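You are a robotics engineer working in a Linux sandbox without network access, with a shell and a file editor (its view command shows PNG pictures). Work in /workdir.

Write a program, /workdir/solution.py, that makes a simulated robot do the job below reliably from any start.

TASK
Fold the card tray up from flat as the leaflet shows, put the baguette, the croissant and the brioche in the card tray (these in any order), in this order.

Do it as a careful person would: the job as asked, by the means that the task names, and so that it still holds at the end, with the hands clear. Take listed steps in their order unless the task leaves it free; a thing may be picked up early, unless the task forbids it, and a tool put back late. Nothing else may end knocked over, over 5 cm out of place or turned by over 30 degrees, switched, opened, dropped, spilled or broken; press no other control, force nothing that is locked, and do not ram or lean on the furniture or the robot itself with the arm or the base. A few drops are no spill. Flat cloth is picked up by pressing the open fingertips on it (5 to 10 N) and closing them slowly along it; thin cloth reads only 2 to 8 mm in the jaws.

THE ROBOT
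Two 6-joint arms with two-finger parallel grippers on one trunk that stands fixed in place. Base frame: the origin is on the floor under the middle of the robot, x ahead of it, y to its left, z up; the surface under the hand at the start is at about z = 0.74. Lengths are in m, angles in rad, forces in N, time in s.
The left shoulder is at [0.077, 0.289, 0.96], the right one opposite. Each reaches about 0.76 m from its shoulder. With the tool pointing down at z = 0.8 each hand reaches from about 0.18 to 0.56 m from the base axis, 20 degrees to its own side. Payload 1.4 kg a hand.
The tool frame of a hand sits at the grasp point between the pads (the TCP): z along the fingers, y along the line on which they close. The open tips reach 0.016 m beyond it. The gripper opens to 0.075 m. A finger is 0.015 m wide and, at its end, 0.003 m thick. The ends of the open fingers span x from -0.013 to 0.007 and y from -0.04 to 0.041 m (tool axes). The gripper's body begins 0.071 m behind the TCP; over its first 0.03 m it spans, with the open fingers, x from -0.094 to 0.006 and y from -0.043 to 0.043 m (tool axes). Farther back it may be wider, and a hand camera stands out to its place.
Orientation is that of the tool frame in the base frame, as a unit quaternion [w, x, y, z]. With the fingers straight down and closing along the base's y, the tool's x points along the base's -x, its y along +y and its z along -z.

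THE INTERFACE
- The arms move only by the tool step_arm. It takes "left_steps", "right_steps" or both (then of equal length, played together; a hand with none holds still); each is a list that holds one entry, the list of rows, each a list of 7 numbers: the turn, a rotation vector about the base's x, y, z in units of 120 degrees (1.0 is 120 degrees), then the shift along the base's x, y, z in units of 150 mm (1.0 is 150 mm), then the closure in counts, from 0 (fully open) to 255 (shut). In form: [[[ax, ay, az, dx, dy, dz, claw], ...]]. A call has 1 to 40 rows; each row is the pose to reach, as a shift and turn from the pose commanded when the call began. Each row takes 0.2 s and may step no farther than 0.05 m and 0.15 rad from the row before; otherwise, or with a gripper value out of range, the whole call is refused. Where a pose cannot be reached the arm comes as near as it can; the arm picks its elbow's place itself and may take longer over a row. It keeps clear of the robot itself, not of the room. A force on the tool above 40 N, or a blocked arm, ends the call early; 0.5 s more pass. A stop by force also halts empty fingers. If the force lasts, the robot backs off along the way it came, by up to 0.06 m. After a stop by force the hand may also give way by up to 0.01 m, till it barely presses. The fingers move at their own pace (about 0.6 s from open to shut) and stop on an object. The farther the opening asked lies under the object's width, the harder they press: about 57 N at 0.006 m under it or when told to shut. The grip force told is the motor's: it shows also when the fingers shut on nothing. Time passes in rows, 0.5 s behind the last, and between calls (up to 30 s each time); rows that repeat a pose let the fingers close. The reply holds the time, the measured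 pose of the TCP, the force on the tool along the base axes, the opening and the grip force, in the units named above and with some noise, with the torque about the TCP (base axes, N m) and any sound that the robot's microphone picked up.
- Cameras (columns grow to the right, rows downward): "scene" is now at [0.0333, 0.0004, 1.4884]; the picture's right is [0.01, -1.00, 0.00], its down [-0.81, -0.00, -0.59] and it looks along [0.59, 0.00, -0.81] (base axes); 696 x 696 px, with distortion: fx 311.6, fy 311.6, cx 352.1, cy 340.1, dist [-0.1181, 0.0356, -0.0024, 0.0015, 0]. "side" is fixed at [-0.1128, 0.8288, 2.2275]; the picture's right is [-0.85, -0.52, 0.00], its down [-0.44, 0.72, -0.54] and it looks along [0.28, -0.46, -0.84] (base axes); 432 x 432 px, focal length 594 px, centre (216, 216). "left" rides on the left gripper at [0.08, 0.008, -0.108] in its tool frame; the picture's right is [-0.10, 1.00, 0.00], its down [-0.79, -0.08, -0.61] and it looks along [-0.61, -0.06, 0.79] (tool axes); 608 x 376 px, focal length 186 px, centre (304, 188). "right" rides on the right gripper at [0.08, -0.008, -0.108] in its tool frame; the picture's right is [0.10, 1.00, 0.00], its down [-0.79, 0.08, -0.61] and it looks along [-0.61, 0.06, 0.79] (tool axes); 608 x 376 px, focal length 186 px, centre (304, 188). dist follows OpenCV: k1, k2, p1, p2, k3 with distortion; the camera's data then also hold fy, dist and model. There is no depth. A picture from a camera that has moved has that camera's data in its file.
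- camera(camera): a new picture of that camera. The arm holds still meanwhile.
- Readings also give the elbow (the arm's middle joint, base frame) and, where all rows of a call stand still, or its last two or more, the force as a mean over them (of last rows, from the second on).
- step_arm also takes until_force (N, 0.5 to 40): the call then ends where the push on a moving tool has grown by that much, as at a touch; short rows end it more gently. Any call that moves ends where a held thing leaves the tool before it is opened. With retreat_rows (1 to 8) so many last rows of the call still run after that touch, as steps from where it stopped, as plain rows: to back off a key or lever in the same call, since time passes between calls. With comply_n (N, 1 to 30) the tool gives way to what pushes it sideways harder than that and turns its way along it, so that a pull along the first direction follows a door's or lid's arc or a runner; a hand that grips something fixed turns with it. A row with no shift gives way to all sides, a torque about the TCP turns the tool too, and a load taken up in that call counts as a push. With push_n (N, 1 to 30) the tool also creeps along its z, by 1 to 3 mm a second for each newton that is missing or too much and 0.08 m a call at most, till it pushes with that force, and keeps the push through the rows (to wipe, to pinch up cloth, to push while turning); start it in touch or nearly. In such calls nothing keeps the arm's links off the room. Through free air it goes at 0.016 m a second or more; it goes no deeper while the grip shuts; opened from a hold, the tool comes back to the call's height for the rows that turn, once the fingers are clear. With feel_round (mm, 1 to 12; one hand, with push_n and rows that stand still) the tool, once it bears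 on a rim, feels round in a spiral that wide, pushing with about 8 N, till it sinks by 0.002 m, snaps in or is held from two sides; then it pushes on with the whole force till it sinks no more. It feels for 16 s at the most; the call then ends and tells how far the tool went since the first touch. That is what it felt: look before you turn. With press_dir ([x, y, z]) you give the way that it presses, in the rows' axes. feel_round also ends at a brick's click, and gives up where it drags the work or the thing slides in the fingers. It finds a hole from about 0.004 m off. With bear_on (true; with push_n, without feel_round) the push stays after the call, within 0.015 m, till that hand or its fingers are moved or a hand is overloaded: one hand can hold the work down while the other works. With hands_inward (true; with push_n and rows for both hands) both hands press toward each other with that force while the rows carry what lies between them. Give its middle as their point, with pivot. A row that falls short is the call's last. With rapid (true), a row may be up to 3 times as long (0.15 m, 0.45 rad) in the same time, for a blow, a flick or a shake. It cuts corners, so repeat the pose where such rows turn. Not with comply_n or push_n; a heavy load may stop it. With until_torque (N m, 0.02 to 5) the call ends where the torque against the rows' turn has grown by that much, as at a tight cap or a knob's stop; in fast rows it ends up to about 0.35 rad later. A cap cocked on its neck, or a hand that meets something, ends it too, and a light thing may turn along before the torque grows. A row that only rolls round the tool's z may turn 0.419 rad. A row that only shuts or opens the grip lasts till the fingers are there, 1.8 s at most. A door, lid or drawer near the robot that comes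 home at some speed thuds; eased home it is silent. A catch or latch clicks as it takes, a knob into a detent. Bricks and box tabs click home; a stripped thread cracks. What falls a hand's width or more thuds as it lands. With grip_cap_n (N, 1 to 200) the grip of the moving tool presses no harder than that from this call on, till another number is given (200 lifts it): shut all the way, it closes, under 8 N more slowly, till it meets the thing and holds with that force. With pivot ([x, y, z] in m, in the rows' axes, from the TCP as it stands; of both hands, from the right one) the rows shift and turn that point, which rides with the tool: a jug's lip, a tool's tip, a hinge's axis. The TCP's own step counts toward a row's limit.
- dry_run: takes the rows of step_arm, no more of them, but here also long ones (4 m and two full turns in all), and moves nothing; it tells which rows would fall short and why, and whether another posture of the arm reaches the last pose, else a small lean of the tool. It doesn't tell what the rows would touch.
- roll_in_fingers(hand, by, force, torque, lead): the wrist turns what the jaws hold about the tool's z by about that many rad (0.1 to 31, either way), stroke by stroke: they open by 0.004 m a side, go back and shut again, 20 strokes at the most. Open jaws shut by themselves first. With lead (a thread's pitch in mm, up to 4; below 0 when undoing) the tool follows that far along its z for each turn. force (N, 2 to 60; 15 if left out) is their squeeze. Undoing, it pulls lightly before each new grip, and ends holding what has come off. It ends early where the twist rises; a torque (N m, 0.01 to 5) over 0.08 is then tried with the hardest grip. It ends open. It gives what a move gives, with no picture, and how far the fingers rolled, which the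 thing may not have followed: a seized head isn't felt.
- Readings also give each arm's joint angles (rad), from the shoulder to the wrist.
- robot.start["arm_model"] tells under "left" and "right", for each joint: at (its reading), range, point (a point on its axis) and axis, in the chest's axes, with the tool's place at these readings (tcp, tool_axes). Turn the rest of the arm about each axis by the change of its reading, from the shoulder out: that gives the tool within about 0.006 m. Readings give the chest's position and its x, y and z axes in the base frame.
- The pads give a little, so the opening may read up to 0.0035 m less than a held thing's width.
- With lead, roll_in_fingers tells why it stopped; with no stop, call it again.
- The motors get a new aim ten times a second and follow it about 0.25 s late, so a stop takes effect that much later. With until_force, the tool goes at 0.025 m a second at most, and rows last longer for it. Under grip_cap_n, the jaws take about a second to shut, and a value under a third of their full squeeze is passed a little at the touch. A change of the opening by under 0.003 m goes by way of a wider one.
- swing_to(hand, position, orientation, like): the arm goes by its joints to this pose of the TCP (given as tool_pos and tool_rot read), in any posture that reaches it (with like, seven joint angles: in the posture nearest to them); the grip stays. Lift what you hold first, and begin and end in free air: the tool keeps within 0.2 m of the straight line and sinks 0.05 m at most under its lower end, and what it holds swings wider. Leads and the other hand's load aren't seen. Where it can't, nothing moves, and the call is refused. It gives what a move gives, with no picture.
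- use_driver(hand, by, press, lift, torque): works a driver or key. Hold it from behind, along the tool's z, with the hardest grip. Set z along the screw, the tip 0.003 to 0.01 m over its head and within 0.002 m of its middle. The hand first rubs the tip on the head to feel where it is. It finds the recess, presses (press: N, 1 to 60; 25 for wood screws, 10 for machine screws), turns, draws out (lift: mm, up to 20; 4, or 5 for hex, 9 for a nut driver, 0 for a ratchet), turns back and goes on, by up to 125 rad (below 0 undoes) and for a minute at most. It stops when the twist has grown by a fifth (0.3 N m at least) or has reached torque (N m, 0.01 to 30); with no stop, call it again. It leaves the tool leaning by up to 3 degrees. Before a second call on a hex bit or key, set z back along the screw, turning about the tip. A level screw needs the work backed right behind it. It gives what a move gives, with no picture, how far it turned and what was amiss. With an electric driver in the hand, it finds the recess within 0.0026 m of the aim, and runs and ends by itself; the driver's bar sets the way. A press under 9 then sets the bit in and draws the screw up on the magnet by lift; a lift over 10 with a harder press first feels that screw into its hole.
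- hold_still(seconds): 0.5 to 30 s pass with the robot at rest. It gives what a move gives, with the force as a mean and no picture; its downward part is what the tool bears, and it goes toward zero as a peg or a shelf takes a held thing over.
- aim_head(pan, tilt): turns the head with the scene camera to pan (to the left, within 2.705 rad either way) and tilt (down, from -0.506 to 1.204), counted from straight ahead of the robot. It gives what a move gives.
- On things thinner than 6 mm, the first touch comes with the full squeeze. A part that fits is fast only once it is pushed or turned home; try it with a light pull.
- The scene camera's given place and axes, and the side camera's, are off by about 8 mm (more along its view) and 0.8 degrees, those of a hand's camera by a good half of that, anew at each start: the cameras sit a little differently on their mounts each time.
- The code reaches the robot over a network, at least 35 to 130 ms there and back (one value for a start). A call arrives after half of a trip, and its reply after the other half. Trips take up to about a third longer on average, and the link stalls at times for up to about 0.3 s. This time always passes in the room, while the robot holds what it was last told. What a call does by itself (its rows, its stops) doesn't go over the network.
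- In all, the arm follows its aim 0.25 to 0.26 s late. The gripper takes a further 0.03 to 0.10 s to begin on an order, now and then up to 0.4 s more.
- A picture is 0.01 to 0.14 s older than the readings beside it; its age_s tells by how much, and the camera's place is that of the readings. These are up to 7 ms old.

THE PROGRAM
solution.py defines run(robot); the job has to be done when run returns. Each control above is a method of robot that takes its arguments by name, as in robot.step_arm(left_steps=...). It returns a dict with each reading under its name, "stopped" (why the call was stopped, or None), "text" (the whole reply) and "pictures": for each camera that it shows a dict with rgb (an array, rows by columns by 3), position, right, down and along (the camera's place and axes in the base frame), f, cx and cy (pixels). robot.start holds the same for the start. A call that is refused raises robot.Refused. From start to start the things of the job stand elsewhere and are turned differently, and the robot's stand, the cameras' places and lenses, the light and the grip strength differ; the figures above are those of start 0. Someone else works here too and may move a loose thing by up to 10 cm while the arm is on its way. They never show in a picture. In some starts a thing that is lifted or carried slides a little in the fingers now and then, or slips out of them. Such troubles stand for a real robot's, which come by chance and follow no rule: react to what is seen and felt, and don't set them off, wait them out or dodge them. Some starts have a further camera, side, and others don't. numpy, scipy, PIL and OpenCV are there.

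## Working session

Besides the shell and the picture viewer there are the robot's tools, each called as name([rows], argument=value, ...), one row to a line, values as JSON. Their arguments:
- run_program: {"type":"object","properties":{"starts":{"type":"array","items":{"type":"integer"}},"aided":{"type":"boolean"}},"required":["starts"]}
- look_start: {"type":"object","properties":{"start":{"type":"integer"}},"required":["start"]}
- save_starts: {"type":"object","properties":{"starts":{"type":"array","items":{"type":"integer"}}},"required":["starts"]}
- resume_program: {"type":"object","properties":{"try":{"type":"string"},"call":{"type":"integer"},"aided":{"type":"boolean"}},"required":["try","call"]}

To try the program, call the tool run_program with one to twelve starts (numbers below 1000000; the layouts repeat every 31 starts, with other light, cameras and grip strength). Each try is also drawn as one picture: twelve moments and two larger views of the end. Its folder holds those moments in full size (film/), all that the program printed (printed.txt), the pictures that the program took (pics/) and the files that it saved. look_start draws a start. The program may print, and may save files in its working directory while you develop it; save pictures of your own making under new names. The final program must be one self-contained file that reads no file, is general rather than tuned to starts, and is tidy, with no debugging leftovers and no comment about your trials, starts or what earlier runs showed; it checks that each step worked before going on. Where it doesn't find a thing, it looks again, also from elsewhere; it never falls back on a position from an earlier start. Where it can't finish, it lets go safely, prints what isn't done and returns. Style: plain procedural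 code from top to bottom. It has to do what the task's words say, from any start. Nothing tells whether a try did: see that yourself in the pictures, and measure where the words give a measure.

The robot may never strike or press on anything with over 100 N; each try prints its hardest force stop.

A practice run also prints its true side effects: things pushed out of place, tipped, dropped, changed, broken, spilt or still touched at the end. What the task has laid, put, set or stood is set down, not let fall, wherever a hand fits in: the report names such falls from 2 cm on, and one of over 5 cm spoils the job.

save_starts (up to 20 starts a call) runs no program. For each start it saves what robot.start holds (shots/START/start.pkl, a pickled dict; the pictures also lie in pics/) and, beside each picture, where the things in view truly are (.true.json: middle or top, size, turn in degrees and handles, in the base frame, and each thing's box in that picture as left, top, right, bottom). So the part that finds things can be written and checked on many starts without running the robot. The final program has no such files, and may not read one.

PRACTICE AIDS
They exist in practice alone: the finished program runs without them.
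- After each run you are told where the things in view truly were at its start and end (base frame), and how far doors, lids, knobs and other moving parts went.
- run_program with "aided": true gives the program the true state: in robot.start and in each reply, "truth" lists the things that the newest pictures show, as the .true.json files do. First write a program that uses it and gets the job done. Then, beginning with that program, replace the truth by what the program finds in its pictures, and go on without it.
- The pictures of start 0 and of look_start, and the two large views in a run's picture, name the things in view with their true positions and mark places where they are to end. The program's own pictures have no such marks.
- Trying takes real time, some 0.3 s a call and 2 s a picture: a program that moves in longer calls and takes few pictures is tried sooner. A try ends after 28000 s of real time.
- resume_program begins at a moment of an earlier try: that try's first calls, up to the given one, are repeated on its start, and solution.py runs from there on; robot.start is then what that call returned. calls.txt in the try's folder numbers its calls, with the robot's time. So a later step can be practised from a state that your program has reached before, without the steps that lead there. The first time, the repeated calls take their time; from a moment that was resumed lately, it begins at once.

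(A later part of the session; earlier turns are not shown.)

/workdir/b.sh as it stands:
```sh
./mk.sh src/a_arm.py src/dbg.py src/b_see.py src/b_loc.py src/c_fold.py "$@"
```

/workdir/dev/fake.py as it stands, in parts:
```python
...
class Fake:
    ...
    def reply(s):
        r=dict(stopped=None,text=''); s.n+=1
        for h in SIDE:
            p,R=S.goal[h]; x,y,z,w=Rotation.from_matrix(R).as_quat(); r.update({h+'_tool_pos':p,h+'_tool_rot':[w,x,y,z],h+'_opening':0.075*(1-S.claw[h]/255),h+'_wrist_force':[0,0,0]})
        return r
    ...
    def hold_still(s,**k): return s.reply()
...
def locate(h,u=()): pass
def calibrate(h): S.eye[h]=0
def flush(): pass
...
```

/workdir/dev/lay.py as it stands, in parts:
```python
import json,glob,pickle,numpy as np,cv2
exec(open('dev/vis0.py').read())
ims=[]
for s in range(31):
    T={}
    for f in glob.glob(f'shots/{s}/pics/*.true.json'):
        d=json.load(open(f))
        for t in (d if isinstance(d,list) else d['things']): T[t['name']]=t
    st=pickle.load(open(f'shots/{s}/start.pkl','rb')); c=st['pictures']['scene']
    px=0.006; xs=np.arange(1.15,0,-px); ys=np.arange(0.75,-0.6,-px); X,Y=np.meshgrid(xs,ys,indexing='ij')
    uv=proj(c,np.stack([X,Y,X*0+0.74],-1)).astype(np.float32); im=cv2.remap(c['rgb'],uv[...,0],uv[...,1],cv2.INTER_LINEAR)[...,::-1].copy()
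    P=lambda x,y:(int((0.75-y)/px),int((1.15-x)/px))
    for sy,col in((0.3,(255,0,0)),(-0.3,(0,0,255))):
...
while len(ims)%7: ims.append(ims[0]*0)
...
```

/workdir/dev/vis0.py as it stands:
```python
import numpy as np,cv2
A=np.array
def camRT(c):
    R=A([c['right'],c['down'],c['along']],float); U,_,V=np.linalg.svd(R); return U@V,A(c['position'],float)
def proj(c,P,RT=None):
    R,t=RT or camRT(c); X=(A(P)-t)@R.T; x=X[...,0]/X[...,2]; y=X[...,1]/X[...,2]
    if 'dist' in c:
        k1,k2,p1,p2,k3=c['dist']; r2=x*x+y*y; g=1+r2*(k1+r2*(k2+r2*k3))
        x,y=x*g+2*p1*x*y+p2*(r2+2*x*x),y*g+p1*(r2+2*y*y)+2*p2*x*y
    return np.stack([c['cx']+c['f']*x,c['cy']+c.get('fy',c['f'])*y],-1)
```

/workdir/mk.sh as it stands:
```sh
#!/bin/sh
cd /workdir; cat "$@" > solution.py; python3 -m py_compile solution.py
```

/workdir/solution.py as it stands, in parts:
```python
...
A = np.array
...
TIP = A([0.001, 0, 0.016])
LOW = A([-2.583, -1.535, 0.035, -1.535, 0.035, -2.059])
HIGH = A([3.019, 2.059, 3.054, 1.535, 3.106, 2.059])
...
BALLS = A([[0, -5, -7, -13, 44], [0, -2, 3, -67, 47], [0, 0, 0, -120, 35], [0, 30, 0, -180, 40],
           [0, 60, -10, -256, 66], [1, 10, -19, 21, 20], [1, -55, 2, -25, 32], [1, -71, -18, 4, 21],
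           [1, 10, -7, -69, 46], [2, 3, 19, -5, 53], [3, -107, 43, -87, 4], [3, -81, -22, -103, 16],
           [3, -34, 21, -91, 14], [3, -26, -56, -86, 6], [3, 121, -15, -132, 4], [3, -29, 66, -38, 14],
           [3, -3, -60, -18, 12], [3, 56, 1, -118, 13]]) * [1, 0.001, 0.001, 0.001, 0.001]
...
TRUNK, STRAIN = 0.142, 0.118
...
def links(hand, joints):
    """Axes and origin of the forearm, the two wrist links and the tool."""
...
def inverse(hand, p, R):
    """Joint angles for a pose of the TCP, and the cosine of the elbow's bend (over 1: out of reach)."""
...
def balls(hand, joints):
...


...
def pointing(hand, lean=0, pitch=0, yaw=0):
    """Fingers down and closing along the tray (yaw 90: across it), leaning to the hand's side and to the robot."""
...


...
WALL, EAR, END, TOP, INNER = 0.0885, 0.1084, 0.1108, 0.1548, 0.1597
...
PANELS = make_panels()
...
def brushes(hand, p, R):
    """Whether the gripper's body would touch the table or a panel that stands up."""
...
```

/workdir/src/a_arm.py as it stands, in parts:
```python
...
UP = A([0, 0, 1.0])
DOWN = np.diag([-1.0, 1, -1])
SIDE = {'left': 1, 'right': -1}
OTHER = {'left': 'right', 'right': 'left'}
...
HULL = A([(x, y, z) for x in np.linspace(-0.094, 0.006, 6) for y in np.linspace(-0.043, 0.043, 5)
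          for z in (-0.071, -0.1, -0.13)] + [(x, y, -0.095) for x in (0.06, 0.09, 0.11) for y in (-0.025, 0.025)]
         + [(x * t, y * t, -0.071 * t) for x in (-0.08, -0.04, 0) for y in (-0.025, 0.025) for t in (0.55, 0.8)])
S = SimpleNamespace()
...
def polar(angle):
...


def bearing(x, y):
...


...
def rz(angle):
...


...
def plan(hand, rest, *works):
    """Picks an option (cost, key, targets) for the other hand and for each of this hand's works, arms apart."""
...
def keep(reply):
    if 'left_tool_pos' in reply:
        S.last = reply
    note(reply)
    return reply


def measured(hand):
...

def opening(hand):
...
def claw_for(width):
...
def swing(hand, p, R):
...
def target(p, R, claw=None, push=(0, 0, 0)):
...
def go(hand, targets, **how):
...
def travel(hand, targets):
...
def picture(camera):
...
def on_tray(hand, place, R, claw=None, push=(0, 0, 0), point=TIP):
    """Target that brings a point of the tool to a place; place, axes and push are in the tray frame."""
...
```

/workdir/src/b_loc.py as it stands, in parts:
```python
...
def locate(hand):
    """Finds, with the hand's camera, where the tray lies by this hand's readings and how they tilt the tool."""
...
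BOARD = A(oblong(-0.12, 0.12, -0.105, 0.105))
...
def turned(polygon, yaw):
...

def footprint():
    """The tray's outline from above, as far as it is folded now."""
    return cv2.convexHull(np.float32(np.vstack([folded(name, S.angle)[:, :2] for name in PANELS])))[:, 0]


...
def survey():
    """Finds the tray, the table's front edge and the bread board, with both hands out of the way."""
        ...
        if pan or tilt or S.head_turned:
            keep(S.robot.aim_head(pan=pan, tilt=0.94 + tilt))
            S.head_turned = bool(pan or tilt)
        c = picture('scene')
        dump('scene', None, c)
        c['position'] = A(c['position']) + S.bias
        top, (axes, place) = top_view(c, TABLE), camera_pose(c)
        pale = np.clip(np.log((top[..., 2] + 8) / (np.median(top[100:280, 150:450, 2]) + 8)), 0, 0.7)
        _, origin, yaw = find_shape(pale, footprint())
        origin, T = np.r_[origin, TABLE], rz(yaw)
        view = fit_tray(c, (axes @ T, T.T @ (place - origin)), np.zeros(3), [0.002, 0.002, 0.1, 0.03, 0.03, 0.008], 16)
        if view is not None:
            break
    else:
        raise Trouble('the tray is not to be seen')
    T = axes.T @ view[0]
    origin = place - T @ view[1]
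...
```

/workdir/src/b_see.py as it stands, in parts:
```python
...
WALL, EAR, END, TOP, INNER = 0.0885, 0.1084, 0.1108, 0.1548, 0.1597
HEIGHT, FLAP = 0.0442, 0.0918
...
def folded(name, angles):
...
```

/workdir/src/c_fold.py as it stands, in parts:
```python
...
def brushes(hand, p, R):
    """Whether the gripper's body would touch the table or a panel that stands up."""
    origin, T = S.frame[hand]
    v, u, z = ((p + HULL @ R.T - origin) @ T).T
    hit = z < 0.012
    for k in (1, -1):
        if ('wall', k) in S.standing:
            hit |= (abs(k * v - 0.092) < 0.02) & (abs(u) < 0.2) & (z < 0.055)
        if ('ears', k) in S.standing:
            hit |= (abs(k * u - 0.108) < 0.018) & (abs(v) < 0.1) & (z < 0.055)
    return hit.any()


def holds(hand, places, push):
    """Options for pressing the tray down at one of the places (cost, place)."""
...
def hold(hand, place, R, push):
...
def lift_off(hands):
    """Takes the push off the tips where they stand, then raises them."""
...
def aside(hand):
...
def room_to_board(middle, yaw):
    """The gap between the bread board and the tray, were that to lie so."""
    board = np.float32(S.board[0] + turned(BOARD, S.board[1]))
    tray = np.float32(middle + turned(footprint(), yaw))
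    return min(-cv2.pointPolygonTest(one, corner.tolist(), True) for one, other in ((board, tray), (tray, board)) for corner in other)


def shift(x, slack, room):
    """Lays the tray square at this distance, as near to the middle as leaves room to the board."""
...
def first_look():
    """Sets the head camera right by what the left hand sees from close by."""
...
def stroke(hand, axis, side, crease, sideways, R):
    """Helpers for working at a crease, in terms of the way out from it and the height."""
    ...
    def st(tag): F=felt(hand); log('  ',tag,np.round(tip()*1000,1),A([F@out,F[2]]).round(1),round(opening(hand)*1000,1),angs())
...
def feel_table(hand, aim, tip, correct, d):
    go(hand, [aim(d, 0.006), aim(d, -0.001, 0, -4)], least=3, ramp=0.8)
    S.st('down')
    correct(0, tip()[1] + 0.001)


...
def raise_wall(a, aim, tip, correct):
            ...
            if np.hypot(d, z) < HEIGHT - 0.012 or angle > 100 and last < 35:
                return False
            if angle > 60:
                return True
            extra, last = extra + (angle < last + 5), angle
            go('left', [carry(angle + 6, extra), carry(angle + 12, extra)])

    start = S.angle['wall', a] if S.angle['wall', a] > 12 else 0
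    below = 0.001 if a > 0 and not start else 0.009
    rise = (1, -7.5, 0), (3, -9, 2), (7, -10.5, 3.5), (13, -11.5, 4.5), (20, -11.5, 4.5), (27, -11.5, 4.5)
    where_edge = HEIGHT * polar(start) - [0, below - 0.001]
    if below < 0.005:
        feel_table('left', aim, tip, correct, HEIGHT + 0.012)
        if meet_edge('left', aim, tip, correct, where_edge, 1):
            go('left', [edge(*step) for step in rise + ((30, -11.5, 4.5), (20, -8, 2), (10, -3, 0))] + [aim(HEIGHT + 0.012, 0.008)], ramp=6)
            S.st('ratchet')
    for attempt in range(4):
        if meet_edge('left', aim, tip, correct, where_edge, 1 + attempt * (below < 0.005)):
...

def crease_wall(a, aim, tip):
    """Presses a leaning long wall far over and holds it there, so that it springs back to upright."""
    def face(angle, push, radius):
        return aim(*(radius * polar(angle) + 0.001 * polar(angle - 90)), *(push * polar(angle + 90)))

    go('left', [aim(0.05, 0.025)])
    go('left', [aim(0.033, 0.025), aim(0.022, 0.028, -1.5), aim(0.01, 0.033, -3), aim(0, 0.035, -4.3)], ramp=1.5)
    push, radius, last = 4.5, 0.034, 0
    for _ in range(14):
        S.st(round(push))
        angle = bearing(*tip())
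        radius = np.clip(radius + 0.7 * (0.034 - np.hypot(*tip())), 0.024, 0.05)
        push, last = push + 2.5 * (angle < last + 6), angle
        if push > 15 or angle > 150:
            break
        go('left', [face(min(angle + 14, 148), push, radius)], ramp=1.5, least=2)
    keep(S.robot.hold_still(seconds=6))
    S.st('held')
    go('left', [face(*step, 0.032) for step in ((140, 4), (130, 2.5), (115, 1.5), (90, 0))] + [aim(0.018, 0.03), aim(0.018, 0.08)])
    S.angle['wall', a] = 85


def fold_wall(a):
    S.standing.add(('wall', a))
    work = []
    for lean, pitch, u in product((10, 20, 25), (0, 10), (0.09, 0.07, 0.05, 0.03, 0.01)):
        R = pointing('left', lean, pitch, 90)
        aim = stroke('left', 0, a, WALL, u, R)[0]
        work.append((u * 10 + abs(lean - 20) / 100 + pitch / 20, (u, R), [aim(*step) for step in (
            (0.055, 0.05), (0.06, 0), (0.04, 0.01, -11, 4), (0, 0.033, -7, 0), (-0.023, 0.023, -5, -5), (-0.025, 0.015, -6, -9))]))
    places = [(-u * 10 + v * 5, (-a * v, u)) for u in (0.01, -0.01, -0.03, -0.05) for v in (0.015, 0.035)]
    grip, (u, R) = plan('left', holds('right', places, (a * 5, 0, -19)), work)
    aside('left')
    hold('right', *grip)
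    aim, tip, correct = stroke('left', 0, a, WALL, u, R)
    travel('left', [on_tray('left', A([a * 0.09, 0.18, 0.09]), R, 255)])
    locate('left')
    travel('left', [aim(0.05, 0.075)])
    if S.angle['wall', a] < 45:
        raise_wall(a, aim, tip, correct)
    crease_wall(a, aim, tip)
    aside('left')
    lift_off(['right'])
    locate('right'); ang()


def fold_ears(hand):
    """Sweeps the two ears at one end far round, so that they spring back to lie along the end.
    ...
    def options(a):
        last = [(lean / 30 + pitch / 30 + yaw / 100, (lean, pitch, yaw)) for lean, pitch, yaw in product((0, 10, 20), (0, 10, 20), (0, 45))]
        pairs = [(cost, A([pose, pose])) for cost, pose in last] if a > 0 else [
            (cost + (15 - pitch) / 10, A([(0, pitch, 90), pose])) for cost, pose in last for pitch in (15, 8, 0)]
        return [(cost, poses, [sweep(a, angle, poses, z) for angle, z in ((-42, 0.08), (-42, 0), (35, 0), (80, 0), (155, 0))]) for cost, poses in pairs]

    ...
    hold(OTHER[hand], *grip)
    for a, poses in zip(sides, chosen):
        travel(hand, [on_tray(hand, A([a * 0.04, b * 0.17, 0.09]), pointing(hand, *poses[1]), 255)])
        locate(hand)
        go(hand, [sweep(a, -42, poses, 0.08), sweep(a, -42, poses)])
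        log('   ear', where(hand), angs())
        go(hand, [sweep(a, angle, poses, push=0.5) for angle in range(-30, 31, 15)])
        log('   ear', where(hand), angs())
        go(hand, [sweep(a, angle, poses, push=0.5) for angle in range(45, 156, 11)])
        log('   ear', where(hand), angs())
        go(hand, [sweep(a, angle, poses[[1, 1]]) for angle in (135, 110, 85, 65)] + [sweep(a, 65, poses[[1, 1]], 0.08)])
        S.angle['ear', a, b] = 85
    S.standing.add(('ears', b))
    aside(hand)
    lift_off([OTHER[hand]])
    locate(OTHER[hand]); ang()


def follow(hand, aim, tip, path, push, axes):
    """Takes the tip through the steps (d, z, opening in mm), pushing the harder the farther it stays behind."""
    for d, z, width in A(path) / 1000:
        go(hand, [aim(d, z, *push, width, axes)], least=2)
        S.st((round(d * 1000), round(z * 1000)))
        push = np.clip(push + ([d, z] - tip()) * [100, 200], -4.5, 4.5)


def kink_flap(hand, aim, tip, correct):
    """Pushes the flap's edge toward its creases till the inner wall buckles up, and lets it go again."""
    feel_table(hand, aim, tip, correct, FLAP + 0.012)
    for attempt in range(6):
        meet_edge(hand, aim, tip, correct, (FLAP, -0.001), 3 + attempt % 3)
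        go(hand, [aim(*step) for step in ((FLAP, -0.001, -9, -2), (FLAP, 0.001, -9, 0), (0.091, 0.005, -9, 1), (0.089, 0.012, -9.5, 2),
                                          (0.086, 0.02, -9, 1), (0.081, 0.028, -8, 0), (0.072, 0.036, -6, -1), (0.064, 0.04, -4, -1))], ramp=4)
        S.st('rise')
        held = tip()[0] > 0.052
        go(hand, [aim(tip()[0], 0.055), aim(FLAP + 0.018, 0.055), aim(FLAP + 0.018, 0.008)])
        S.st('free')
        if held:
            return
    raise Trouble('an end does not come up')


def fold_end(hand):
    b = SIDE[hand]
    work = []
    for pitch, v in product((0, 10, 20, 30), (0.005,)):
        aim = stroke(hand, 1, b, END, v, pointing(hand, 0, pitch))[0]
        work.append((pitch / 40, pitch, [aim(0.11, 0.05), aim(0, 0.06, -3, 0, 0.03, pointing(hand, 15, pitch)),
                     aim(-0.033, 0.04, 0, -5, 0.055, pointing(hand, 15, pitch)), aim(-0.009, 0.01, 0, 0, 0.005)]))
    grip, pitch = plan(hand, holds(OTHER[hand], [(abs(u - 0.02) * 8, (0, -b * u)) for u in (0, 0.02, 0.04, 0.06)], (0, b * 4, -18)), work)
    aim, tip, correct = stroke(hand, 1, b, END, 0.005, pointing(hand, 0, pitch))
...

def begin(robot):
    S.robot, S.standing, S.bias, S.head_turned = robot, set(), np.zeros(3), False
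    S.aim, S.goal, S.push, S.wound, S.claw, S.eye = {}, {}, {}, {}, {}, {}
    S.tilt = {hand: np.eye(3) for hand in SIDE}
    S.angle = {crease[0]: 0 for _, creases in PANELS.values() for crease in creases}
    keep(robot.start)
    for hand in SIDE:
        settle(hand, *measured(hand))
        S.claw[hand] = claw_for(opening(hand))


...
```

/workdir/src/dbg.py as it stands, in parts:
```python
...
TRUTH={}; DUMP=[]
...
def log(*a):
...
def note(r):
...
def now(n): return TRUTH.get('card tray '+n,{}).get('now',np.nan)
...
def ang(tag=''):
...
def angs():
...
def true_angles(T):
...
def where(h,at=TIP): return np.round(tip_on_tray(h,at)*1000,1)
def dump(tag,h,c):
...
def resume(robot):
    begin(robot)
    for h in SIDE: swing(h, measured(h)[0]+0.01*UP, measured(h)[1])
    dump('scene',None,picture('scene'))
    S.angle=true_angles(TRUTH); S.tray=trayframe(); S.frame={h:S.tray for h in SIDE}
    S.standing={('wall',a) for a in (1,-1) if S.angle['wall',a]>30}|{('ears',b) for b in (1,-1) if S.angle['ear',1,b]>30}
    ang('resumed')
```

```bash
cd /workdir; tail -9 runs/045_start20/log.txt | cut -c1-250; cat > /tmp/q.py <<'E'
exec(open('/workdir/solution.py').read())
for x,y,z,lean in ((0.24,0.34,0.83,20),(0.24,0.34,0.83,10),(0.30,0.34,0.83,20),(0.18,0.23,0.74,20),(0.18,0.25,0.80,20),(0.27,0.29,0.83,20)):
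    R=pointing('left',lean,0,90); q,st=inverse('left',A([x,y,z])-R@TIP,R); print(x,y,z,lean,q.round(2),round(st,2)); 
    L=links('left',q); print('   ',[l[0].round(3) for l in L], 'cam',(L[-1][0]+R@[0.1,0,-0.1]).round(3))
E
python3 /tmp/q.py; python3 dev/lay.py 2>/dev/null | head -40
```

```text
    #28  tray [0.329, 0.159, 0.741] -90.0 tilt 0 
plan -1.18 [ 0.015 -0.03   0.001] [25.  0.  0.] [0.07]
   fit 273 299 0.0 [ 0.1  1.1 -4.7] [-1.2 -0.7 -0. ] []
  locate right [0.3271 0.1576 0.7407] [-0.1 -1.1  5.3] {}
hold [  9.8 -33.7  -0.7] [5.5, -1.5, 20.6]
   fit 203 219 0.003 [-0.3 -3.  -2.8] [ 3.3 -2.6  0.7] []
  locate left [0.3277 0.1654 0.7347] [0.2 3.  3.4] {}
  NOTE left hand out of reach, approached as far as the arm can: row 1 (row 1: the arm would meet the robot's body; short by 0.012 m and 0.017 rad)
TROUBLE a pose is out of reach
0.24 0.34 0.83 20 [-0.32 -0.14  2.5   0.9   1.24 -1.91] -0.63
    [array([0.248, 0.363, 1.09 ]), array([0.24 , 0.36 , 1.017]), array([0.24 , 0.36 , 1.017]), array([0.24 , 0.345, 0.845])] cam [0.24  0.473 0.905]
0.24 0.34 0.83 10 [-0.15 -0.21  2.55  0.83  1.4  -1.72] -0.67
    [array([0.242, 0.328, 1.091]), array([0.24 , 0.327, 1.017]), array([0.24 , 0.327, 1.017]), array([0.24 , 0.342, 0.846])] cam [0.24  0.458 0.927]
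0.3 0.34 0.83 20 [-0.25  0.07  2.29  0.86  1.23 -1.83] -0.46
    [array([0.306, 0.362, 1.09 ]), array([0.3  , 0.36 , 1.017]), array([0.3  , 0.36 , 1.017]), array([0.3  , 0.345, 0.845])] cam [0.3   0.473 0.905]
0.18 0.23 0.74 20 [ 0.39 -0.07  2.97  0.11  1.25 -1.15] -0.91
    [array([0.171, 0.254, 1.   ]), array([0.18 , 0.25 , 0.927]), array([0.18 , 0.25 , 0.927]), array([0.18 , 0.235, 0.755])] cam [0.18  0.363 0.815]
0.18 0.25 0.8 20 [ 0.24 -0.45  2.84  0.67  1.23 -1.31] -0.85
    [array([0.174, 0.272, 1.06 ]), array([0.18 , 0.27 , 0.987]), array([0.18 , 0.27 , 0.987]), array([0.18 , 0.255, 0.815])] cam [0.18  0.383 0.875]
0.27 0.29 0.83 20 [-0.05 -0.09  2.45  0.8   1.22 -1.62] -0.6
    [array([0.271, 0.31 , 1.09 ]), array([0.27 , 0.31 , 1.017]), array([0.27 , 0.31 , 1.017]), array([0.27 , 0.295, 0.845])] cam [0.27  0.423 0.905]
0 [0.397, 0.194] -11 dR 0.60 board [0.465, -0.233] -10.0
1 [0.413, 0.098] 6 dR 0.53 board [0, 0] None
2 [0.482, 0.202] -5 dR 0.66 board [0.463, -0.238] -121.0
3 [0.419, 0.308] -14 dR 0.71 board [0, 0] None
4 [0.522, 0.214] -15 dR 0.69 board [0, 0] None
5 [0.48, 0.07] 7 dR 0.56 board [0, 0] None
6 [0.498, 0.243] 25 dR 0.70 board [0, 0] None
7 [0.507, 0.244] 27 dR 0.70 board [0.469, -0.224] 167.0
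8 [0.503, 0.098] 2 dR 0.60 board [0, 0] None
9 [0.427, 0.175] -6 dR 0.60 board [0, 0] None
10 [0.423, 0.191] 1 dR 0.61 board [0, 0] None
11 [0.407, 0.211] -25 dR 0.62 board [0.377, -0.237] 28.0
12 [0.428, 0.195] -15 dR 0.62 board [0.469, -0.194] 21.0
13 [0.461, 0.179] -29 dR 0.62 board [0.42, -0.228] 3.0
14 [0.397, 0.146] -14 dR 0.56 board [0.433, -0.244] -107.0
15 [0.513, 0.246] -23 dR 0.71 board [0.556, -0.34] 157.0
16 [0.471, 0.235] 14 dR 0.67 board [0, 0] None
17 [0.447, 0.291] -31 dR 0.71 board [0.548, -0.268] -163.0
18 [0.434, 0.227] 10 dR 0.65 board [0, 0] None
19 [0.473, 0.135] -30 dR 0.60 board [0, 0] None
20 [0.389, 0.123] 7 dR 0.54 board [0.494, -0.301] 173.0
21 [0.416, 0.199] -9 dR 0.61 board [0.491, -0.241] 3.0
22 [0.374, 0.143] -32 dR 0.54 board [0, 0] None
23 [0.502, 0.284] -8 dR 0.73 board [0.489, -0.06] 98.0
24 [0.517, 0.196] -20 dR 0.67 board [0.55, -0.273] -19.0
25 [0.36, 0.242] 19 dR 0.62 board [0.441, -0.254] 31.0
26 [0.43, 0.119] -13 dR 0.56 board [0.451, -0.347] -89.0
27 [0.529, 0.374] -7 dR 0.82 board [0, 0] None
28 [0.447, 0.168] -9 dR 0.61 board [0, 0] None
29 [0.523, 0.311] 26 dR 0.77 board [0, 0] None
30 [0.422, 0.143] 27 dR 0.57 board [0, 0] None
```

```bash
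cd /workdir; python3 - <<'E'
s=open('src/c_fold.py').read()

# board in the way
s=s.replace('''    """Whether the gripper's body would touch the table or a panel that stands up."""
    origin, T = S.frame[hand]
    v, u, z = ((p + HULL @ R.T - origin) @ T).T
    hit = z < 0.012
''','''    """Whether the gripper's body would touch the table, the bread or a panel that stands up."""
    (origin, T), hull = S.frame[hand], p + HULL @ R.T
    v, u, z = ((hull - origin) @ T).T
    hit = (z < 0.012) | (z < 0.07) & (abs(turned(hull[:, :2] - S.board[0], -S.board[1])) < BOARD[2]).all(1)
''')

s=s.replace("    below = 0.001 if a > 0 and not start else 0.009\n","    below = 0.009 if start or S.tray[0][0] + a * (WALL + HEIGHT) < S.edge else 0.001\n")

old=s[s.index('def crease_wall('):s.index('def fold_wall(')]
new='''def crease_wall(a, aim, tip):
    """Presses a leaning long wall far over and holds it there, so that it springs back to upright."""
    def face(angle, push, radius):
        return aim(*(radius * polar(angle) + 0.001 * polar(angle - 90)), *(push * polar(angle + 90 + 0.8 * push)))

    go('left', [aim(0.05, 0.025)])
    go('left', [aim(0.033, 0.025), aim(0.022, 0.028, -1.5), aim(0.01, 0.033, -3), aim(0, 0.035, -4.3)], ramp=1.5)
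    push, radius, last = 4.5, 0.034, 0
    for _ in range(14):
        S.st(round(push))  #D
        angle = bearing(*tip())
        radius = np.clip(radius + 0.7 * (0.034 - np.hypot(*tip())), 0.024, 0.05)
        push, last = push + 3 * (angle < last + 6), angle
        if push > 20 or angle > 152:
            break
        go('left', [face(min(angle + 14, 150), push, radius)], ramp=1.5, least=2)
    keep(S.robot.hold_still(seconds=6))
    S.st('held')  #D
    go('left', [face(*step, 0.032) for step in ((140, 4), (130, 2.5), (115, 1.5), (90, 0))] + [aim(0.018, 0.03), aim(0.018, 0.08)])
    S.angle['wall', a] = 85


'''
s=s.replace(old,new)
s=s.replace("for angle in range(45, 156, 11)])","for angle in range(45, 146, 10)])")
s=s.replace("(80, 0), (155, 0))]) for cost, poses in pairs]","(80, 0), (145, 0))]) for cost, poses in pairs]")
s=s.replace("for angle in (135, 110, 85, 65)]","for angle in (130, 110, 85, 65)]")

old=s[s.index('def follow('):s.index('def kink_flap(')]
s=s.replace(old,'')
old=s[s.index('def fold_end('):s.index('def begin(')]
new='''# The inner fingertip's way over an end: out from the crease, height and opening in mm, and the tool's lean.
ROLL = [(89, 2, 0, 15), (83, 10, 0, 15), (76, 22, 0, 15), (66, 36, 0, 15), (50, 49, 0, 15), (32, 59, 8, 15),
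        (11, 62, 20, 15), (-7, 58, 32, 15), (-20, 51, 44, 15), (-26, 42, 55, 15), (-29, 31, 55, 15),
        (-28, 23, 55, 15), (-30, 17, 46, 12), (-30, 14, 38, 8), (-28, 13, 31, 4), (-24, 13, 25, 0)]


def roll_flap(hand, aim, tip, pitch, path):
    """Rolls the flap over the ears, pushing the harder the farther the tip stays behind; whether it got down."""
    push = A([-2.0, 0])
    for d, z, width, lean in A(path) * [0.001, 0.001, 0.001, 1]:
        go(hand, [aim(d, z, *push, width, pointing(hand, lean, pitch))], least=2)
        S.st((round(d * 1000), round(z * 1000)))  #D
        if tip()[1] > z + 0.02:
            return False
        push = np.clip(push + ([d, z] - tip()) * [100, 200], -4.5, 4.5)
    return True


def pinch_end(hand, aim, tip):
    """Squeezes the inner wall against the outer one and strokes it down into the slots."""
    for z in (0.013, 0.006, 0.003):
        if opening(hand) < 0.024:
            go(hand, [aim(-0.023, z, 0, -2, 0.025)], least=4)
        p, R, _, _ = aim(-0.0095, z, 0, 0, 0.009)
        go(hand, [target(p, R, 255)], least=5)
        S.st('shut')  #D
        if opening(hand) < 0.008:
            break
    p = measured(hand)[0]
    go(hand, [target(p, R, 255, -3 * UP)], least=3, grip_cap_n=10)
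    S.st('eased')  #D
    go(hand, [target(p - 0.005 * UP, R, 255, -22 * UP)], least=4)
    S.st('pressed')  #D
    p = measured(hand)[0]
    go(hand, [target(p, R, 255, -3 * UP)], least=3)
    go(hand, [target(p, R, claw_for(0.025))], least=3, grip_cap_n=200)
    S.st('open')  #D


def fold_end(hand):
    b = SIDE[hand]
    work = []
    for pitch in (0, 10, 20, 30):
        aim = stroke(hand, 1, b, END, 0.005, pointing(hand, 0, pitch))[0]
        work.append((pitch / 40, pitch, [aim(0.11, 0.05), aim(0, 0.06, -3, 0, 0.03, pointing(hand, 15, pitch)),
                     aim(-0.033, 0.04, 0, -5, 0.055, pointing(hand, 15, pitch)), aim(-0.009, 0.01, 0, 0, 0.005)]))
    grip, pitch = plan(hand, holds(OTHER[hand], [(abs(u - 0.02) * 8, (0, -b * u)) for u in (0, 0.02, 0.04, 0.06)], (0, b * 4, -18)), work)
    aim, tip, correct = stroke(hand, 1, b, END, 0.005, pointing(hand, 0, pitch))
    aside(hand)
    hold(OTHER[hand], *grip)
    travel(hand, [aim(0.1, 0.11), aim(0.1, 0.05)])
    locate(hand)
    S.clicks = 0
    if S.angle['outer', b] < 20:
        kink_flap(hand, aim, tip, correct)
    go(hand, [aim(FLAP + 0.01, 0.003, axes=pointing(hand, 15, pitch))])
    if roll_flap(hand, aim, tip, pitch, ROLL):
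        pinch_end(hand, aim, tip)
    else: dump('flap',hand,picture(hand))  #D
    go(hand, [target(S.goal[hand][0] + 0.075 * UP, S.goal[hand][1])])
    S.st('up')  #D
    dump('flap',hand,picture(hand))  #D
    aside(hand)
    lift_off([OTHER[hand]])
    if S.clicks < 2:
        aside(OTHER[hand])
        R = pointing(hand, 0, 0, 90)
        ridge = A([0, b * 0.1085, 0.045])
        travel(hand, [on_tray(hand, ridge + 0.05 * UP, R, 60)])
        go(hand, [on_tray(hand, ridge + 0.005 * UP, R)], least=3)
        go(hand, [on_tray(hand, ridge, R, push=-14 * UP)], ramp=2)
        log('ridge', where(hand), angs())  #D
        lift_off([hand])
    log('CLICKS', S.clicks); ang()  #D
    S.angle.update({(name, b): 90 for name in ('outer', 'top', 'inner')})


'''
s=s.replace(old,new)
s=s.replace("    S.tilt = {hand","    S.clicks = 0\n    S.tilt = {hand")
s=s.replace("    tray = np.float32(middle + turned(footprint(), yaw))","    tray = np.float32(middle + turned(footprint({}), yaw))")
open('src/c_fold.py','w').write(s)

s=open('src/b_loc.py').read()
s=s.replace('''def footprint():
    """The tray's outline from above, as far as it is folded now."""
    return cv2.convexHull(np.float32(np.vstack([folded(name, S.angle)[:, :2]''','''def footprint(angles):
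    """The tray's outline from above when it is folded by these angles."""
    return cv2.convexHull(np.float32(np.vstack([folded(name, angles)[:, :2]''').replace('footprint())','footprint(S.angle))')
open('src/b_loc.py','w').write(s)

s=open('src/a_arm.py').read()
s=s.replace('''        S.last = reply
    note(reply)
''','''        S.last = reply
    S.clicks += sum(line.count('click') for line in reply.get('text', '').splitlines() if line.startswith('heard'))
    note(reply)  #D
''')
open('src/a_arm.py','w').write(s)
s=open('src/dbg.py').read()
s=s.replace("    S.angle=true_angles(TRUTH); S.tray","    S.edge=0.2; S.board=(A([2,2.]),0)\n    S.angle=true_angles(TRUTH); S.tray")
open('src/dbg.py','w').write(s)
E
cat > src/m_a.py <<'E'
def main(robot):
    begin(robot)
    for hand in SIDE: swing(hand, A([0.2, SIDE[hand] * 0.5, 0.92]), rz(SIDE[hand] * 30) @ DOWN)
    survey(); first_look()
    shift(max(0.40, S.edge + 0.175) if S.edge < 0.265 else np.clip(0.40, S.edge + 0.055, S.edge + 0.105), 0.009, 0.035)
    fold_wall(-1); fold_wall(1); fold_ears('left'); fold_ears('right'); survey(); fold_end('right'); fold_end('left'); survey()
E
./b.sh src/m_a.py; sed -i "s/^def calibrate(h)/def roll_flap(*a): return True\ndef calibrate(h)/" dev/fake.py; time python3 dev/fake.py 2>&1 | cut -c1-160
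```

```text
0 TROUBLE the two hands cannot both reach the tray
edge 0.25 [0.43 0.16] [-1.11, -1.32, -0.97, -0.62] 116 179
1 edge 0.24 [0.41 0.11] [-1.11, -1.18, -0.97, -0.62, -1.75, -0.21, -0.21] 200 331
2 edge 0.25 [0.43 0.16] [-1.11, -1.32, -0.97, -0.62, -3.22, -0.46, -0.21] 200 334
3 edge 0.26 [0.43 0.14] [-1.15, -1.27, -0.97, -0.62, -3.22, -0.46, -0.21] 200 337
4 TROUBLE the two hands cannot both reach the tray
edge 0.31 [0.4  0.22] [-1.4, -1.61, -0.91, -0.62] 111 173
5 edge 0.36 [0.41 0.11] [-1.11, -1.18, -0.97, -0.62, -1.75, -0.21, -0.21] 195 325
6 TROUBLE the two hands cannot both reach the tray
edge 0.26 [0.43 0.18] [-1.61, -1.55, -0.97, -0.62] 116 181
7 TROUBLE the two hands cannot both reach the tray
edge 0.31 [0.4  0.15] [-1.86, -1.22, -0.93, -0.62] 111 173
8 edge 0.30 [0.4  0.11] [-1.11, -1.15, -0.97, -0.62, -1.75, -0.21, -0.21] 195 324
9 TROUBLE the two hands cannot both reach the tray
edge 0.25 [0.42 0.19] [-1.11, -1.57, -0.98, -0.62] 116 177
10 TROUBLE the two hands cannot both reach the tray
edge 0.25 [0.43 0.16] [-1.11, -1.32, -0.97, -0.62] 116 178
11 TROUBLE the two hands cannot both reach the tray
edge 0.19 [0.4  0.15] [-1.11, -1.2, -0.97, -0.62] 116 179
12 TROUBLE the two hands cannot both reach the tray
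edge 0.26 [0.44 0.18] [-1.11, -1.57, -1.77, -0.96] 116 178
13 TROUBLE the two hands cannot both reach the tray
edge 0.24 [0.41 0.14] [-1.11, -1.21, -0.97, -0.62] 116 180
14 edge 0.24 [0.42 0.15] [-1.11, -1.25, -0.97, -0.62, -2.88, -0.46, -0.21] 200 333
15 edge 0.30 [0.4  0.11] [-1.4, -1.15, -0.97, -0.62, -1.75, -0.21, -0.21] 195 328
16 TROUBLE the two hands cannot both reach the tray
edge 0.30 [0.4  0.19] [-1.36, -1.37, -0.91, -0.62] 111 170
17 edge 0.25 [0.42 0.11] [-1.15, -1.18, -0.97, -0.62, -1.38, -0.21, -0.21] 200 338
18 edge 0.26 [0.43 0.12] [-1.15, -1.18, -0.98, -0.62, -2.08, -0.21, -0.21] 200 334
19 edge 0.30 [0.4  0.11] [-1.11, -1.15, -0.97, -0.62, -1.75, -0.21, -0.21] 195 326
20 edge 0.20 [0.4  0.11] [-1.11, -1.15, -0.97, -0.62, -1.75, -0.21, -0.21] 200 331
21 edge 0.24 [0.42 0.12] [-1.11, -1.18, -0.97, -0.62, -2.08, -0.21, -0.21] 200 333
22 edge 0.22 [0.4  0.11] [-1.11, -1.15, -0.97, -0.62, -1.75, -0.21, -0.21] 200 333
23 TROUBLE the two hands cannot both reach the tray
edge 0.34 [0.4  0.31] [-1.4] 13 28
24 edge 0.35 [0.4  0.12] [-1.11, -1.18, -0.97, -0.62, -2.55, -0.21, -0.21] 195 327
25 TROUBLE the two hands cannot both reach the tray
edge 0.20 [0.4  0.14] [-1.11, -1.18, -0.97, -0.62] 116 180
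26 edge 0.26 [0.43 0.11] [-1.11, -1.18, -0.98, -0.62, -1.38, -0.21, -0.21] 200 332
27 TROUBLE the two hands cannot both reach the tray
edge 0.36 [0.41 0.39] [-1.4] 21 44
28 edge 0.28 [0.39 0.12] [-1.11, -1.14, -0.97, -0.29, -2.55, -0.21, -0.21] 195 323
29 TROUBLE the two hands cannot both reach the tray
edge 0.36 [0.42 0.2 ] [-1.15, -1.6, -0.93, -0.62] 118 187
30 edge 0.24 [0.42 0.11] [-1.11, -1.18, -0.97, -0.62, -1.75, -0.21, -0.21] 200 333
real	2m51.492s
user	2m42.797s
sys	0m1.433s
```

```bash
cd /workdir; cat > dev/map.py <<'E'
# where the stages can be planned
import sys,time; exec(open('/workdir/solution.py').read())
from multiprocessing import Pool
class Done(Exception): pass
def log(*a):
    if a[0]=='plan': raise Done(a[1])
def stage(k,x,y,yaw):
    S.tilt={h:np.eye(3) for h in SIDE}; S.tray=(A([x,y,.741]),rz(yaw)); S.frame={h:S.tray for h in SIDE}; S.board=(A([2,2.]),0); S.edge=.2
    S.angle = {crease[0]: 0 for _, creases in PANELS.values() for crease in creases}
    S.standing=set([('wall',-1)]*(k>0)+[('wall',1)]*(k>1)+[('ears',1)]*(k>2)+[('ears',-1)]*(k>3))
    try: [lambda:fold_wall(-1),lambda:fold_wall(1),lambda:fold_ears('left'),lambda:fold_ears('right'),lambda:fold_end('right'),lambda:fold_end('left')][k]()
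    except Done as e: return '%3.1f'%min(9.9,-e.args[0])
    except Trouble: return ' - '
def row(a): return '  '.join(' '.join(stage(k,a[0],y,a[1]) for k in KS) +' |' for y in YS)
KS=list(map(int,sys.argv[1])); YS=eval(sys.argv[2]); XS=eval(sys.argv[3]); YAWS=eval(sys.argv[4])
J=[(x,yaw) for yaw in YAWS for x in XS]
print('y',YS)
for j,r in zip(J,Pool(2).imap(row,J)): print('%.2f %3d'%j,r)
E
time OMP_NUM_THREADS=1 python3 dev/map.py 012345 "(0.12,0.17,0.22,0.27,0.32)" "(0.33,0.37,0.41,0.44)" "(0,-20,-40,20)"
```

```text
y (0.12, 0.17, 0.22, 0.27, 0.32)
0.33   0 1.1 0.9 1.0  -  0.2 0.2 |  1.2 0.9 1.8  -  0.2 0.2 |  1.3 0.9 1.8  -  0.2 0.2 |  1.6 1.2  -   -   -  0.2 |  2.0  -   -   -   -   -  |
0.37   0 1.1 1.0 0.3  -  0.2 0.2 |  1.2 0.9 1.0  -  0.2 0.2 |  1.4 1.0 0.3  -  0.5 0.2 |  1.7 1.1  -   -   -  0.5 |   -  1.5  -   -   -   -  |
0.41   0 1.2 1.0 0.6 2.5 0.2 0.2 |  1.3 1.0 0.6  -  0.5 0.2 |  1.6 1.0 1.0  -  0.7 0.5 |  1.9 1.2 1.8  -   -   -  |   -  1.7  -   -   -   -  |
0.44   0 1.2 1.7 1.0 1.7 0.5 0.2 |  1.6 1.8 1.0  -  0.7 0.5 |  1.8 1.8 1.5  -  1.0 0.5 |   -  2.4  -   -   -   -  |   -   -   -   -   -   -  |
0.33 -20 1.1 0.9 0.3  -  0.2 0.2 |  1.1 0.9  -   -  0.2 0.2 |  1.6  -   -   -  0.2 0.2 |   -   -   -   -   -   -  |   -   -   -   -   -   -  |
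0.37 -20 1.1 0.9 0.6  -  0.2 0.2 |  1.2 0.9  -   -  0.2 0.2 |  1.7 1.2  -   -  0.2 0.2 |   -  2.2  -   -   -  0.2 |   -   -   -   -   -   -  |
0.41 -20 1.1 1.8 1.0  -  0.2 0.2 |  1.2 1.1 2.5  -  0.2 0.2 |  1.8 1.3  -   -  0.5 0.2 |   -  1.6  -   -   -  0.5 |   -  2.0  -   -   -   -  |
0.44 -20 1.2 1.8 1.7  -  0.2 0.2 |  1.2 1.9 3.2  -  0.2 0.2 |  2.0 2.2  -   -  1.0 0.2 |   -  3.0  -   -   -   -  |   -  2.5  -   -   -   -  |
0.33 -40 1.2 1.2  -   -   -  0.2 |   -   -   -   -   -   -  |   -   -   -   -   -   -  |   -   -   -   -   -   -  |   -   -   -   -   -   -  |
0.37 -40 1.5 1.1  -   -  0.2 0.2 |   -  1.9  -   -  0.2 0.2 |   -   -   -   -   -  0.7 |   -   -   -   -   -   -  |   -   -   -   -   -   -  |
0.41 -40 1.8 2.6  -   -  0.2 0.5 |   -  2.2  -   -  0.2 0.5 |   -   -   -   -  0.2 0.5 |   -   -   -   -   -  0.6 |   -   -   -   -   -   -  |
0.44 -40  -   -   -   -  0.2 0.7 |   -  3.3  -   -  0.2 0.7 |   -   -   -   -   -  0.7 |   -   -   -   -   -   -  |   -   -   -   -   -   -  |
0.33  20 1.0 0.8 1.0 1.1 0.2 0.2 |  1.1 0.9 1.8  -  0.2 0.2 |  1.5 0.9  -   -  0.5 0.5 |   -  0.9 2.3  -   -  0.5 |   -  1.6  -   -   -   -  |
0.37  20 0.9 0.9 0.3  -  0.2 0.2 |  1.2 0.9 0.3  -  0.5 0.5 |  2.1 0.9 1.3  -  0.7 0.5 |  2.9 1.0  -   -  1.0  -  |   -   -   -   -   -   -  |
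0.41  20 1.1 0.9 0.8  -  0.5 0.5 |  2.0 1.0 0.7  -  0.7 0.5 |  2.9 1.0 1.2  -  1.0 0.9 |   -  1.2  -   -   -   -  |   -  1.9  -   -   -   -  |
0.44  20 1.9 0.9 0.8  -  0.7 0.5 |  2.8 1.0 0.8  -  0.7 0.5 |  2.9 1.1 1.2  -  1.0 1.1 |   -  1.7  -   -   -   -  |   -   -   -   -   -   -  |
real	1m4.756s
user	2m3.730s
sys	0m0.170s
```

```bash
cd /workdir; cat > dev/map2.py <<'E'
import sys,time; exec(open('/workdir/solution.py').read())
def why(hand,t):
    p,R,_,push=t; j,st=inverse(hand,p,R)
    if st>.96: return 'R'
    if (j<LOW+.04).any() or (j>HIGH-.04).any(): return str(np.argmax((j<LOW+.04)|(j>HIGH-.04)))
    if (np.hypot(*balls(hand,j)[:, :2].T) - BALLS[:, 4]).min() < TRUNK: return 'T'
    if brushes(hand,p,R): return 'B'
    return '.'
hand='right'; b=-1
def sweep(a, angle, pose, z=None):
    (c, s), done = polar(angle), np.interp(angle, [35, 125], [0, 1])
    radius, z = 0.07 - 0.012 * done, z or np.interp(angle, [-5, 40], [0.008, 0.018])
    return on_tray(hand, A([a * (WALL + 0.003 - radius * s), b * (EAR + radius * c), z]), pointing(hand, *pose), 255)
for x,y in ((.37,.12),(.37,.17),(.41,.17),(.41,.22),(.37,.22)):
    S.tilt={h:np.eye(3) for h in SIDE}; S.tray=(A([x,y,.741]),rz(0)); S.frame={h:S.tray for h in SIDE}; S.board=(A([2,2.]),0); S.standing={('wall',1),('wall',-1),('ears',1)}
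    print(x,y)
    for a in (-1,1):
      for yaw in (0,45,90):
        print(' a',a,'yaw',yaw,' | '.join('l%d '%lean+' '.join(''.join(why(hand,sweep(a,an,(lean,pitch,yaw))) for an in (-42,35,80,145)) for pitch in (0,10,20)) for lean in (0,15,30,40)))
E
python3 dev/map2.py
```

```text
0.37 0.12
 a -1 yaw 0 l0 T... T... T..T | l15 T... T... T... | l30 B... T... T... | l40 .... .... T..B
 a -1 yaw 45 l0 .... ...T T..T | l15 .... .... ...T | l30 .... .... .... | l40 ...B ...B B..B
 a -1 yaw 90 l0 T..T T..T T.TT | l15 .... ...T T..T | l30 .... .... .... | l40 .... .... ...B
 a 1 yaw 0 l0 R..R .... .... | l15 .... .... .... | l30 .... .... .... | l40 ..BB ...B ....
 a 1 yaw 45 l0 R..R ...R .... | l15 R... .... .... | l30 .... .... B... | l40 .... .... B...
 a 1 yaw 90 l0 R..R .... .... | l15 .... .... B... | l30 .... .... B... | l40 .... .... B...
0.37 0.17
 a -1 yaw 0 l0 T... T..T T..T | l15 T... T... T..T | l30 T... T... T... | l40 T... T... T..B
 a -1 yaw 45 l0 T..T T..T T.TT | l15 .... ...T T..T | l30 .... .... ...T | l40 ...B ...B B..B
 a -1 yaw 90 l0 T..T TTTT TTTT | l15 T..T T..T T.TT | l30 .... ...T T..T | l40 .... .... T..T
 a 1 yaw 0 l0 R..R R..R .... | l15 R..R .... .... | l30 .... .... .... | l40 ..BB ...B ....
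 a 1 yaw 45 l0 R.RR R..R ...R | l15 R..R .... .... | l30 .... .... B... | l40 .... .... B...
 a 1 yaw 90 l0 R..R R..R ...R | l15 R..R .... B... | l30 .... .... B... | l40 .... .... B...
0.41 0.17
 a -1 yaw 0 l0 ...R T... T..T | l15 .... T... T... | l30 B... T... T... | l40 .... .... T..B
 a -1 yaw 45 l0 ...R T... T..T | l15 .... .... ...T | l30 .... .... .... | l40 ...B ...B B..B
 a -1 yaw 90 l0 T..R T..T T.TT | l15 .... ...T T..T | l30 .... .... ...T | l40 .... .... ...B
 a 1 yaw 0 l0 RRRR R..R R..R | l15 R..R R..R .... | l30 R..R .... .... | l40 R.BB ...B ....
 a 1 yaw 45 l0 RRRR R.RR R..R | l15 R..R R..R .... | l30 R..R .... B... | l40 R... .... B...
 a 1 yaw 90 l0 RRRR R..R R..R | l15 R..R ...R B... | l30 R... .... B... | l40 .... .... B...
0.41 0.22
 a -1 yaw 0 l0 ..RR T..R T..T | l15 .... T... T..T | l30 B... T... T... | l40 .... T... T..B
 a -1 yaw 45 l0 T.RR T.RR T..R | l15 ...R T..T T..T | l30 .... .... ...T | l40 ...B ...B B..B
 a -1 yaw 90 l0 T.RR TT.R TTTR | l15 T..T T..T T.TT | l30 .... T..T T..T | l40 .... .... T..T
 a 1 yaw 0 l0 RRRR RRRR R..R | l15 RRRR R..R R..R | l30 R..R R... .... | l40 R.BR ...B ....
 a 1 yaw 45 l0 RRRR RRRR R.RR | l15 RRRR R..R R..R | l30 R..R R..R B... | l40 R..R .... B...
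 a 1 yaw 90 l0 RRRR RRRR R.RR | l15 R.RR R..R B..R | l30 R..R .... B... | l40 R... .... B...
0.37 0.22
 a -1 yaw 0 l0 T..R T..T T.TT | l15 T... T..T T..T | l30 T... T... T..T | l40 T... T... T..B
 a -1 yaw 45 l0 T.RR TTTR TTTT | l15 T..T T..T T.TT | l30 .... T..T T..T | l40 ...B ...B T..T
 a -1 yaw 90 l0 TTTR TTTR TTTT | l15 T..T TTTT TTTT | l30 T..T T..T T.TT | l40 ...T T..T T..T
 a 1 yaw 0 l0 RRRR R..R R..R | l15 R..R R..R .... | l30 R... .... .... | l40 ..BB ...B ....
 a 1 yaw 45 l0 RRRR R.RR R..R | l15 R..R R..R .... | l30 R..R .... B... | l40 .... .... B...
 a 1 yaw 90 l0 RRRR R.RR R.TR | l15 R..R ...R B... | l30 .... .... B... | l40 .... .... B...
```

```bash
cd /workdir; python3 - <<'E'
s=open('src/c_fold.py').read()
old=s[s.index("        last = [(lean / 30 + pitch"):s.index("        return [(cost, poses, [sweep")]
new='''        last = list(product((0, 15, 30), (0, 10, 20), (0, 45)))
        if a > 0:
            pairs = [((lean + 20 - pitch) / 60 + yaw / 100, A([(lean, pitch, yaw)] * 2)) for lean, pitch, yaw in last]
        else:
            pairs = [((lean + pitch) / 60 + yaw / 100 + (15 - first) / 15, A([(lean, first, 90), (lean, pitch, yaw)]))
                     for lean, pitch, yaw in last for first in (15, 8, 0)]
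'''
s=s.replace(old,new)
open('src/c_fold.py','w').write(s)
E
./b.sh src/m_a.py; time OMP_NUM_THREADS=1 python3 dev/map.py 23 "(0.09,0.12,0.15,0.18,0.21,0.24,0.27)" "(0.33,0.37,0.39,0.41,0.44)" "(0,15)"
```

```text
y (0.09, 0.12, 0.15, 0.18, 0.21, 0.24, 0.27)
0.33   0 0.2 1.6 |  0.7  -  |  1.2  -  |  0.8  -  |  1.2  -  |  1.2  -  |   -   -  |
0.37   0 0.2 0.3 |  0.2 0.6 |  0.2 0.8 |  0.3 1.3 |  0.2 1.8 |  0.3  -  |   -   -  |
0.39   0 0.2 0.2 |  0.2 0.3 |  0.2 0.6 |  0.2 0.8 |  0.3 1.3 |  0.5  -  |  1.7  -  |
0.41   0 0.2 0.2 |  0.2 0.3 |  0.2 0.6 |  0.2 0.8 |  0.3 1.5 |  0.5 2.0 |  1.2  -  |
0.44   0 0.2 0.5 |  0.2 0.5 |  0.2 0.8 |  0.3 1.1 |  0.5  -  |  0.7  -  |   -   -  |
0.33  15 0.7 0.3 |  0.2 0.3 |  0.7 0.3 |  1.2 0.8 |  1.2 1.1 |  1.5  -  |  1.7  -  |
0.37  15 0.2 0.2 |  0.2 0.5 |  0.2 0.8 |  0.8  -  |  0.9  -  |  0.9  -  |  1.2  -  |
0.39  15 0.2 0.5 |  0.2  -  |  0.2  -  |  0.5  -  |  0.8  -  |  1.2  -  |  1.1  -  |
0.41  15 0.2  -  |  0.2  -  |  0.5  -  |  0.5  -  |  0.5  -  |  1.1  -  |  1.1  -  |
0.44  15 0.3  -  |  0.5  -  |  0.5  -  |  0.5  -  |  1.1  -  |  1.1  -  |   -   -  |
real	0m25.989s
user	0m49.070s
sys	0m0.127s
```

```bash
cd /workdir; python3 - <<'E'
s=open('src/c_fold.py').read()
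s=s.replace("    tray = np.float32(middle + turned(footprint({}), yaw))","    tray = cv2.convexHull(np.float32(middle + turned(np.vstack([footprint({}), [0, -0.225]]), yaw)))[:, 0]")
s=s.replace("    correct(0, tip()[1] + 0.001)\n","    correct(0, np.clip(tip()[1] + 0.001, -0.007, 0.007))\n")
open('src/c_fold.py','w').write(s)
s=open('src/m_a.py').read()
s=s.replace("S.edge + 0.175","S.edge + 0.165").replace("0.009, 0.035)","0.009, 0.018)")
open('src/m_a.py','w').write(s)
E
./b.sh src/m_a.py; (python3 dev/fake.py 0 4 6 7 9 10 11 > /tmp/a.txt &  python3 dev/fake.py 12 16 24 25 28 29 > /tmp/b.txt; wait); cat /tmp/a.txt /tmp/b.txt
```

```text
0 edge 0.25 [0.42 0.15] [-1.11, -1.27, -0.97, -0.22, -0.55, -0.46, -0.21] 200 333
4 TROUBLE the two hands cannot both reach the tray
edge 0.31 [0.4  0.22] [-1.4, -1.59, -0.92, -0.29] 111 173
6 edge 0.26 [0.42 0.16] [-1.61, -1.33, -0.97, -0.22, -0.55, -0.46, -0.21] 200 337
7 edge 0.31 [0.4  0.15] [-1.86, -1.22, -0.93, -0.22, -0.61, -0.21, -0.21] 195 328
9 edge 0.25 [0.41 0.17] [-1.11, -1.33, -0.97, -0.22, -1.02, -0.46, -0.21] 200 332
10 edge 0.25 [0.42 0.16] [-1.11, -1.32, -0.97, -0.22, -0.55, -0.46, -0.21] 200 332
11 edge 0.19 [0.4  0.15] [-1.11, -1.2, -0.97, -0.22, -0.55, -0.21, -0.21] 200 334
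12 edge 0.26 [0.43 0.16] [-1.11, -1.32, -0.97, -0.22, -0.55, -0.46, -0.21] 200 334
16 edge 0.30 [0.4  0.18] [-1.36, -1.36, -0.91, -0.22, -0.86, -0.46, -0.21] 195 326
24 edge 0.35 [0.4  0.11] [-1.11, -1.15, -0.97, -0.22, -0.3, -0.21, -0.21] 195 328
25 edge 0.20 [0.4  0.12] [-1.11, -1.18, -0.97, -0.22, -0.3, -0.21, -0.21] 200 335
28 edge 0.28 [0.39 0.11] [-1.11, -1.12, -0.97, -0.22, -0.3, -0.21, -0.21] 195 324
29 edge 0.36 [0.42 0.17] [-1.11, -1.36, -0.94, -0.22, -0.86, -0.46, -0.21] 202 343
```

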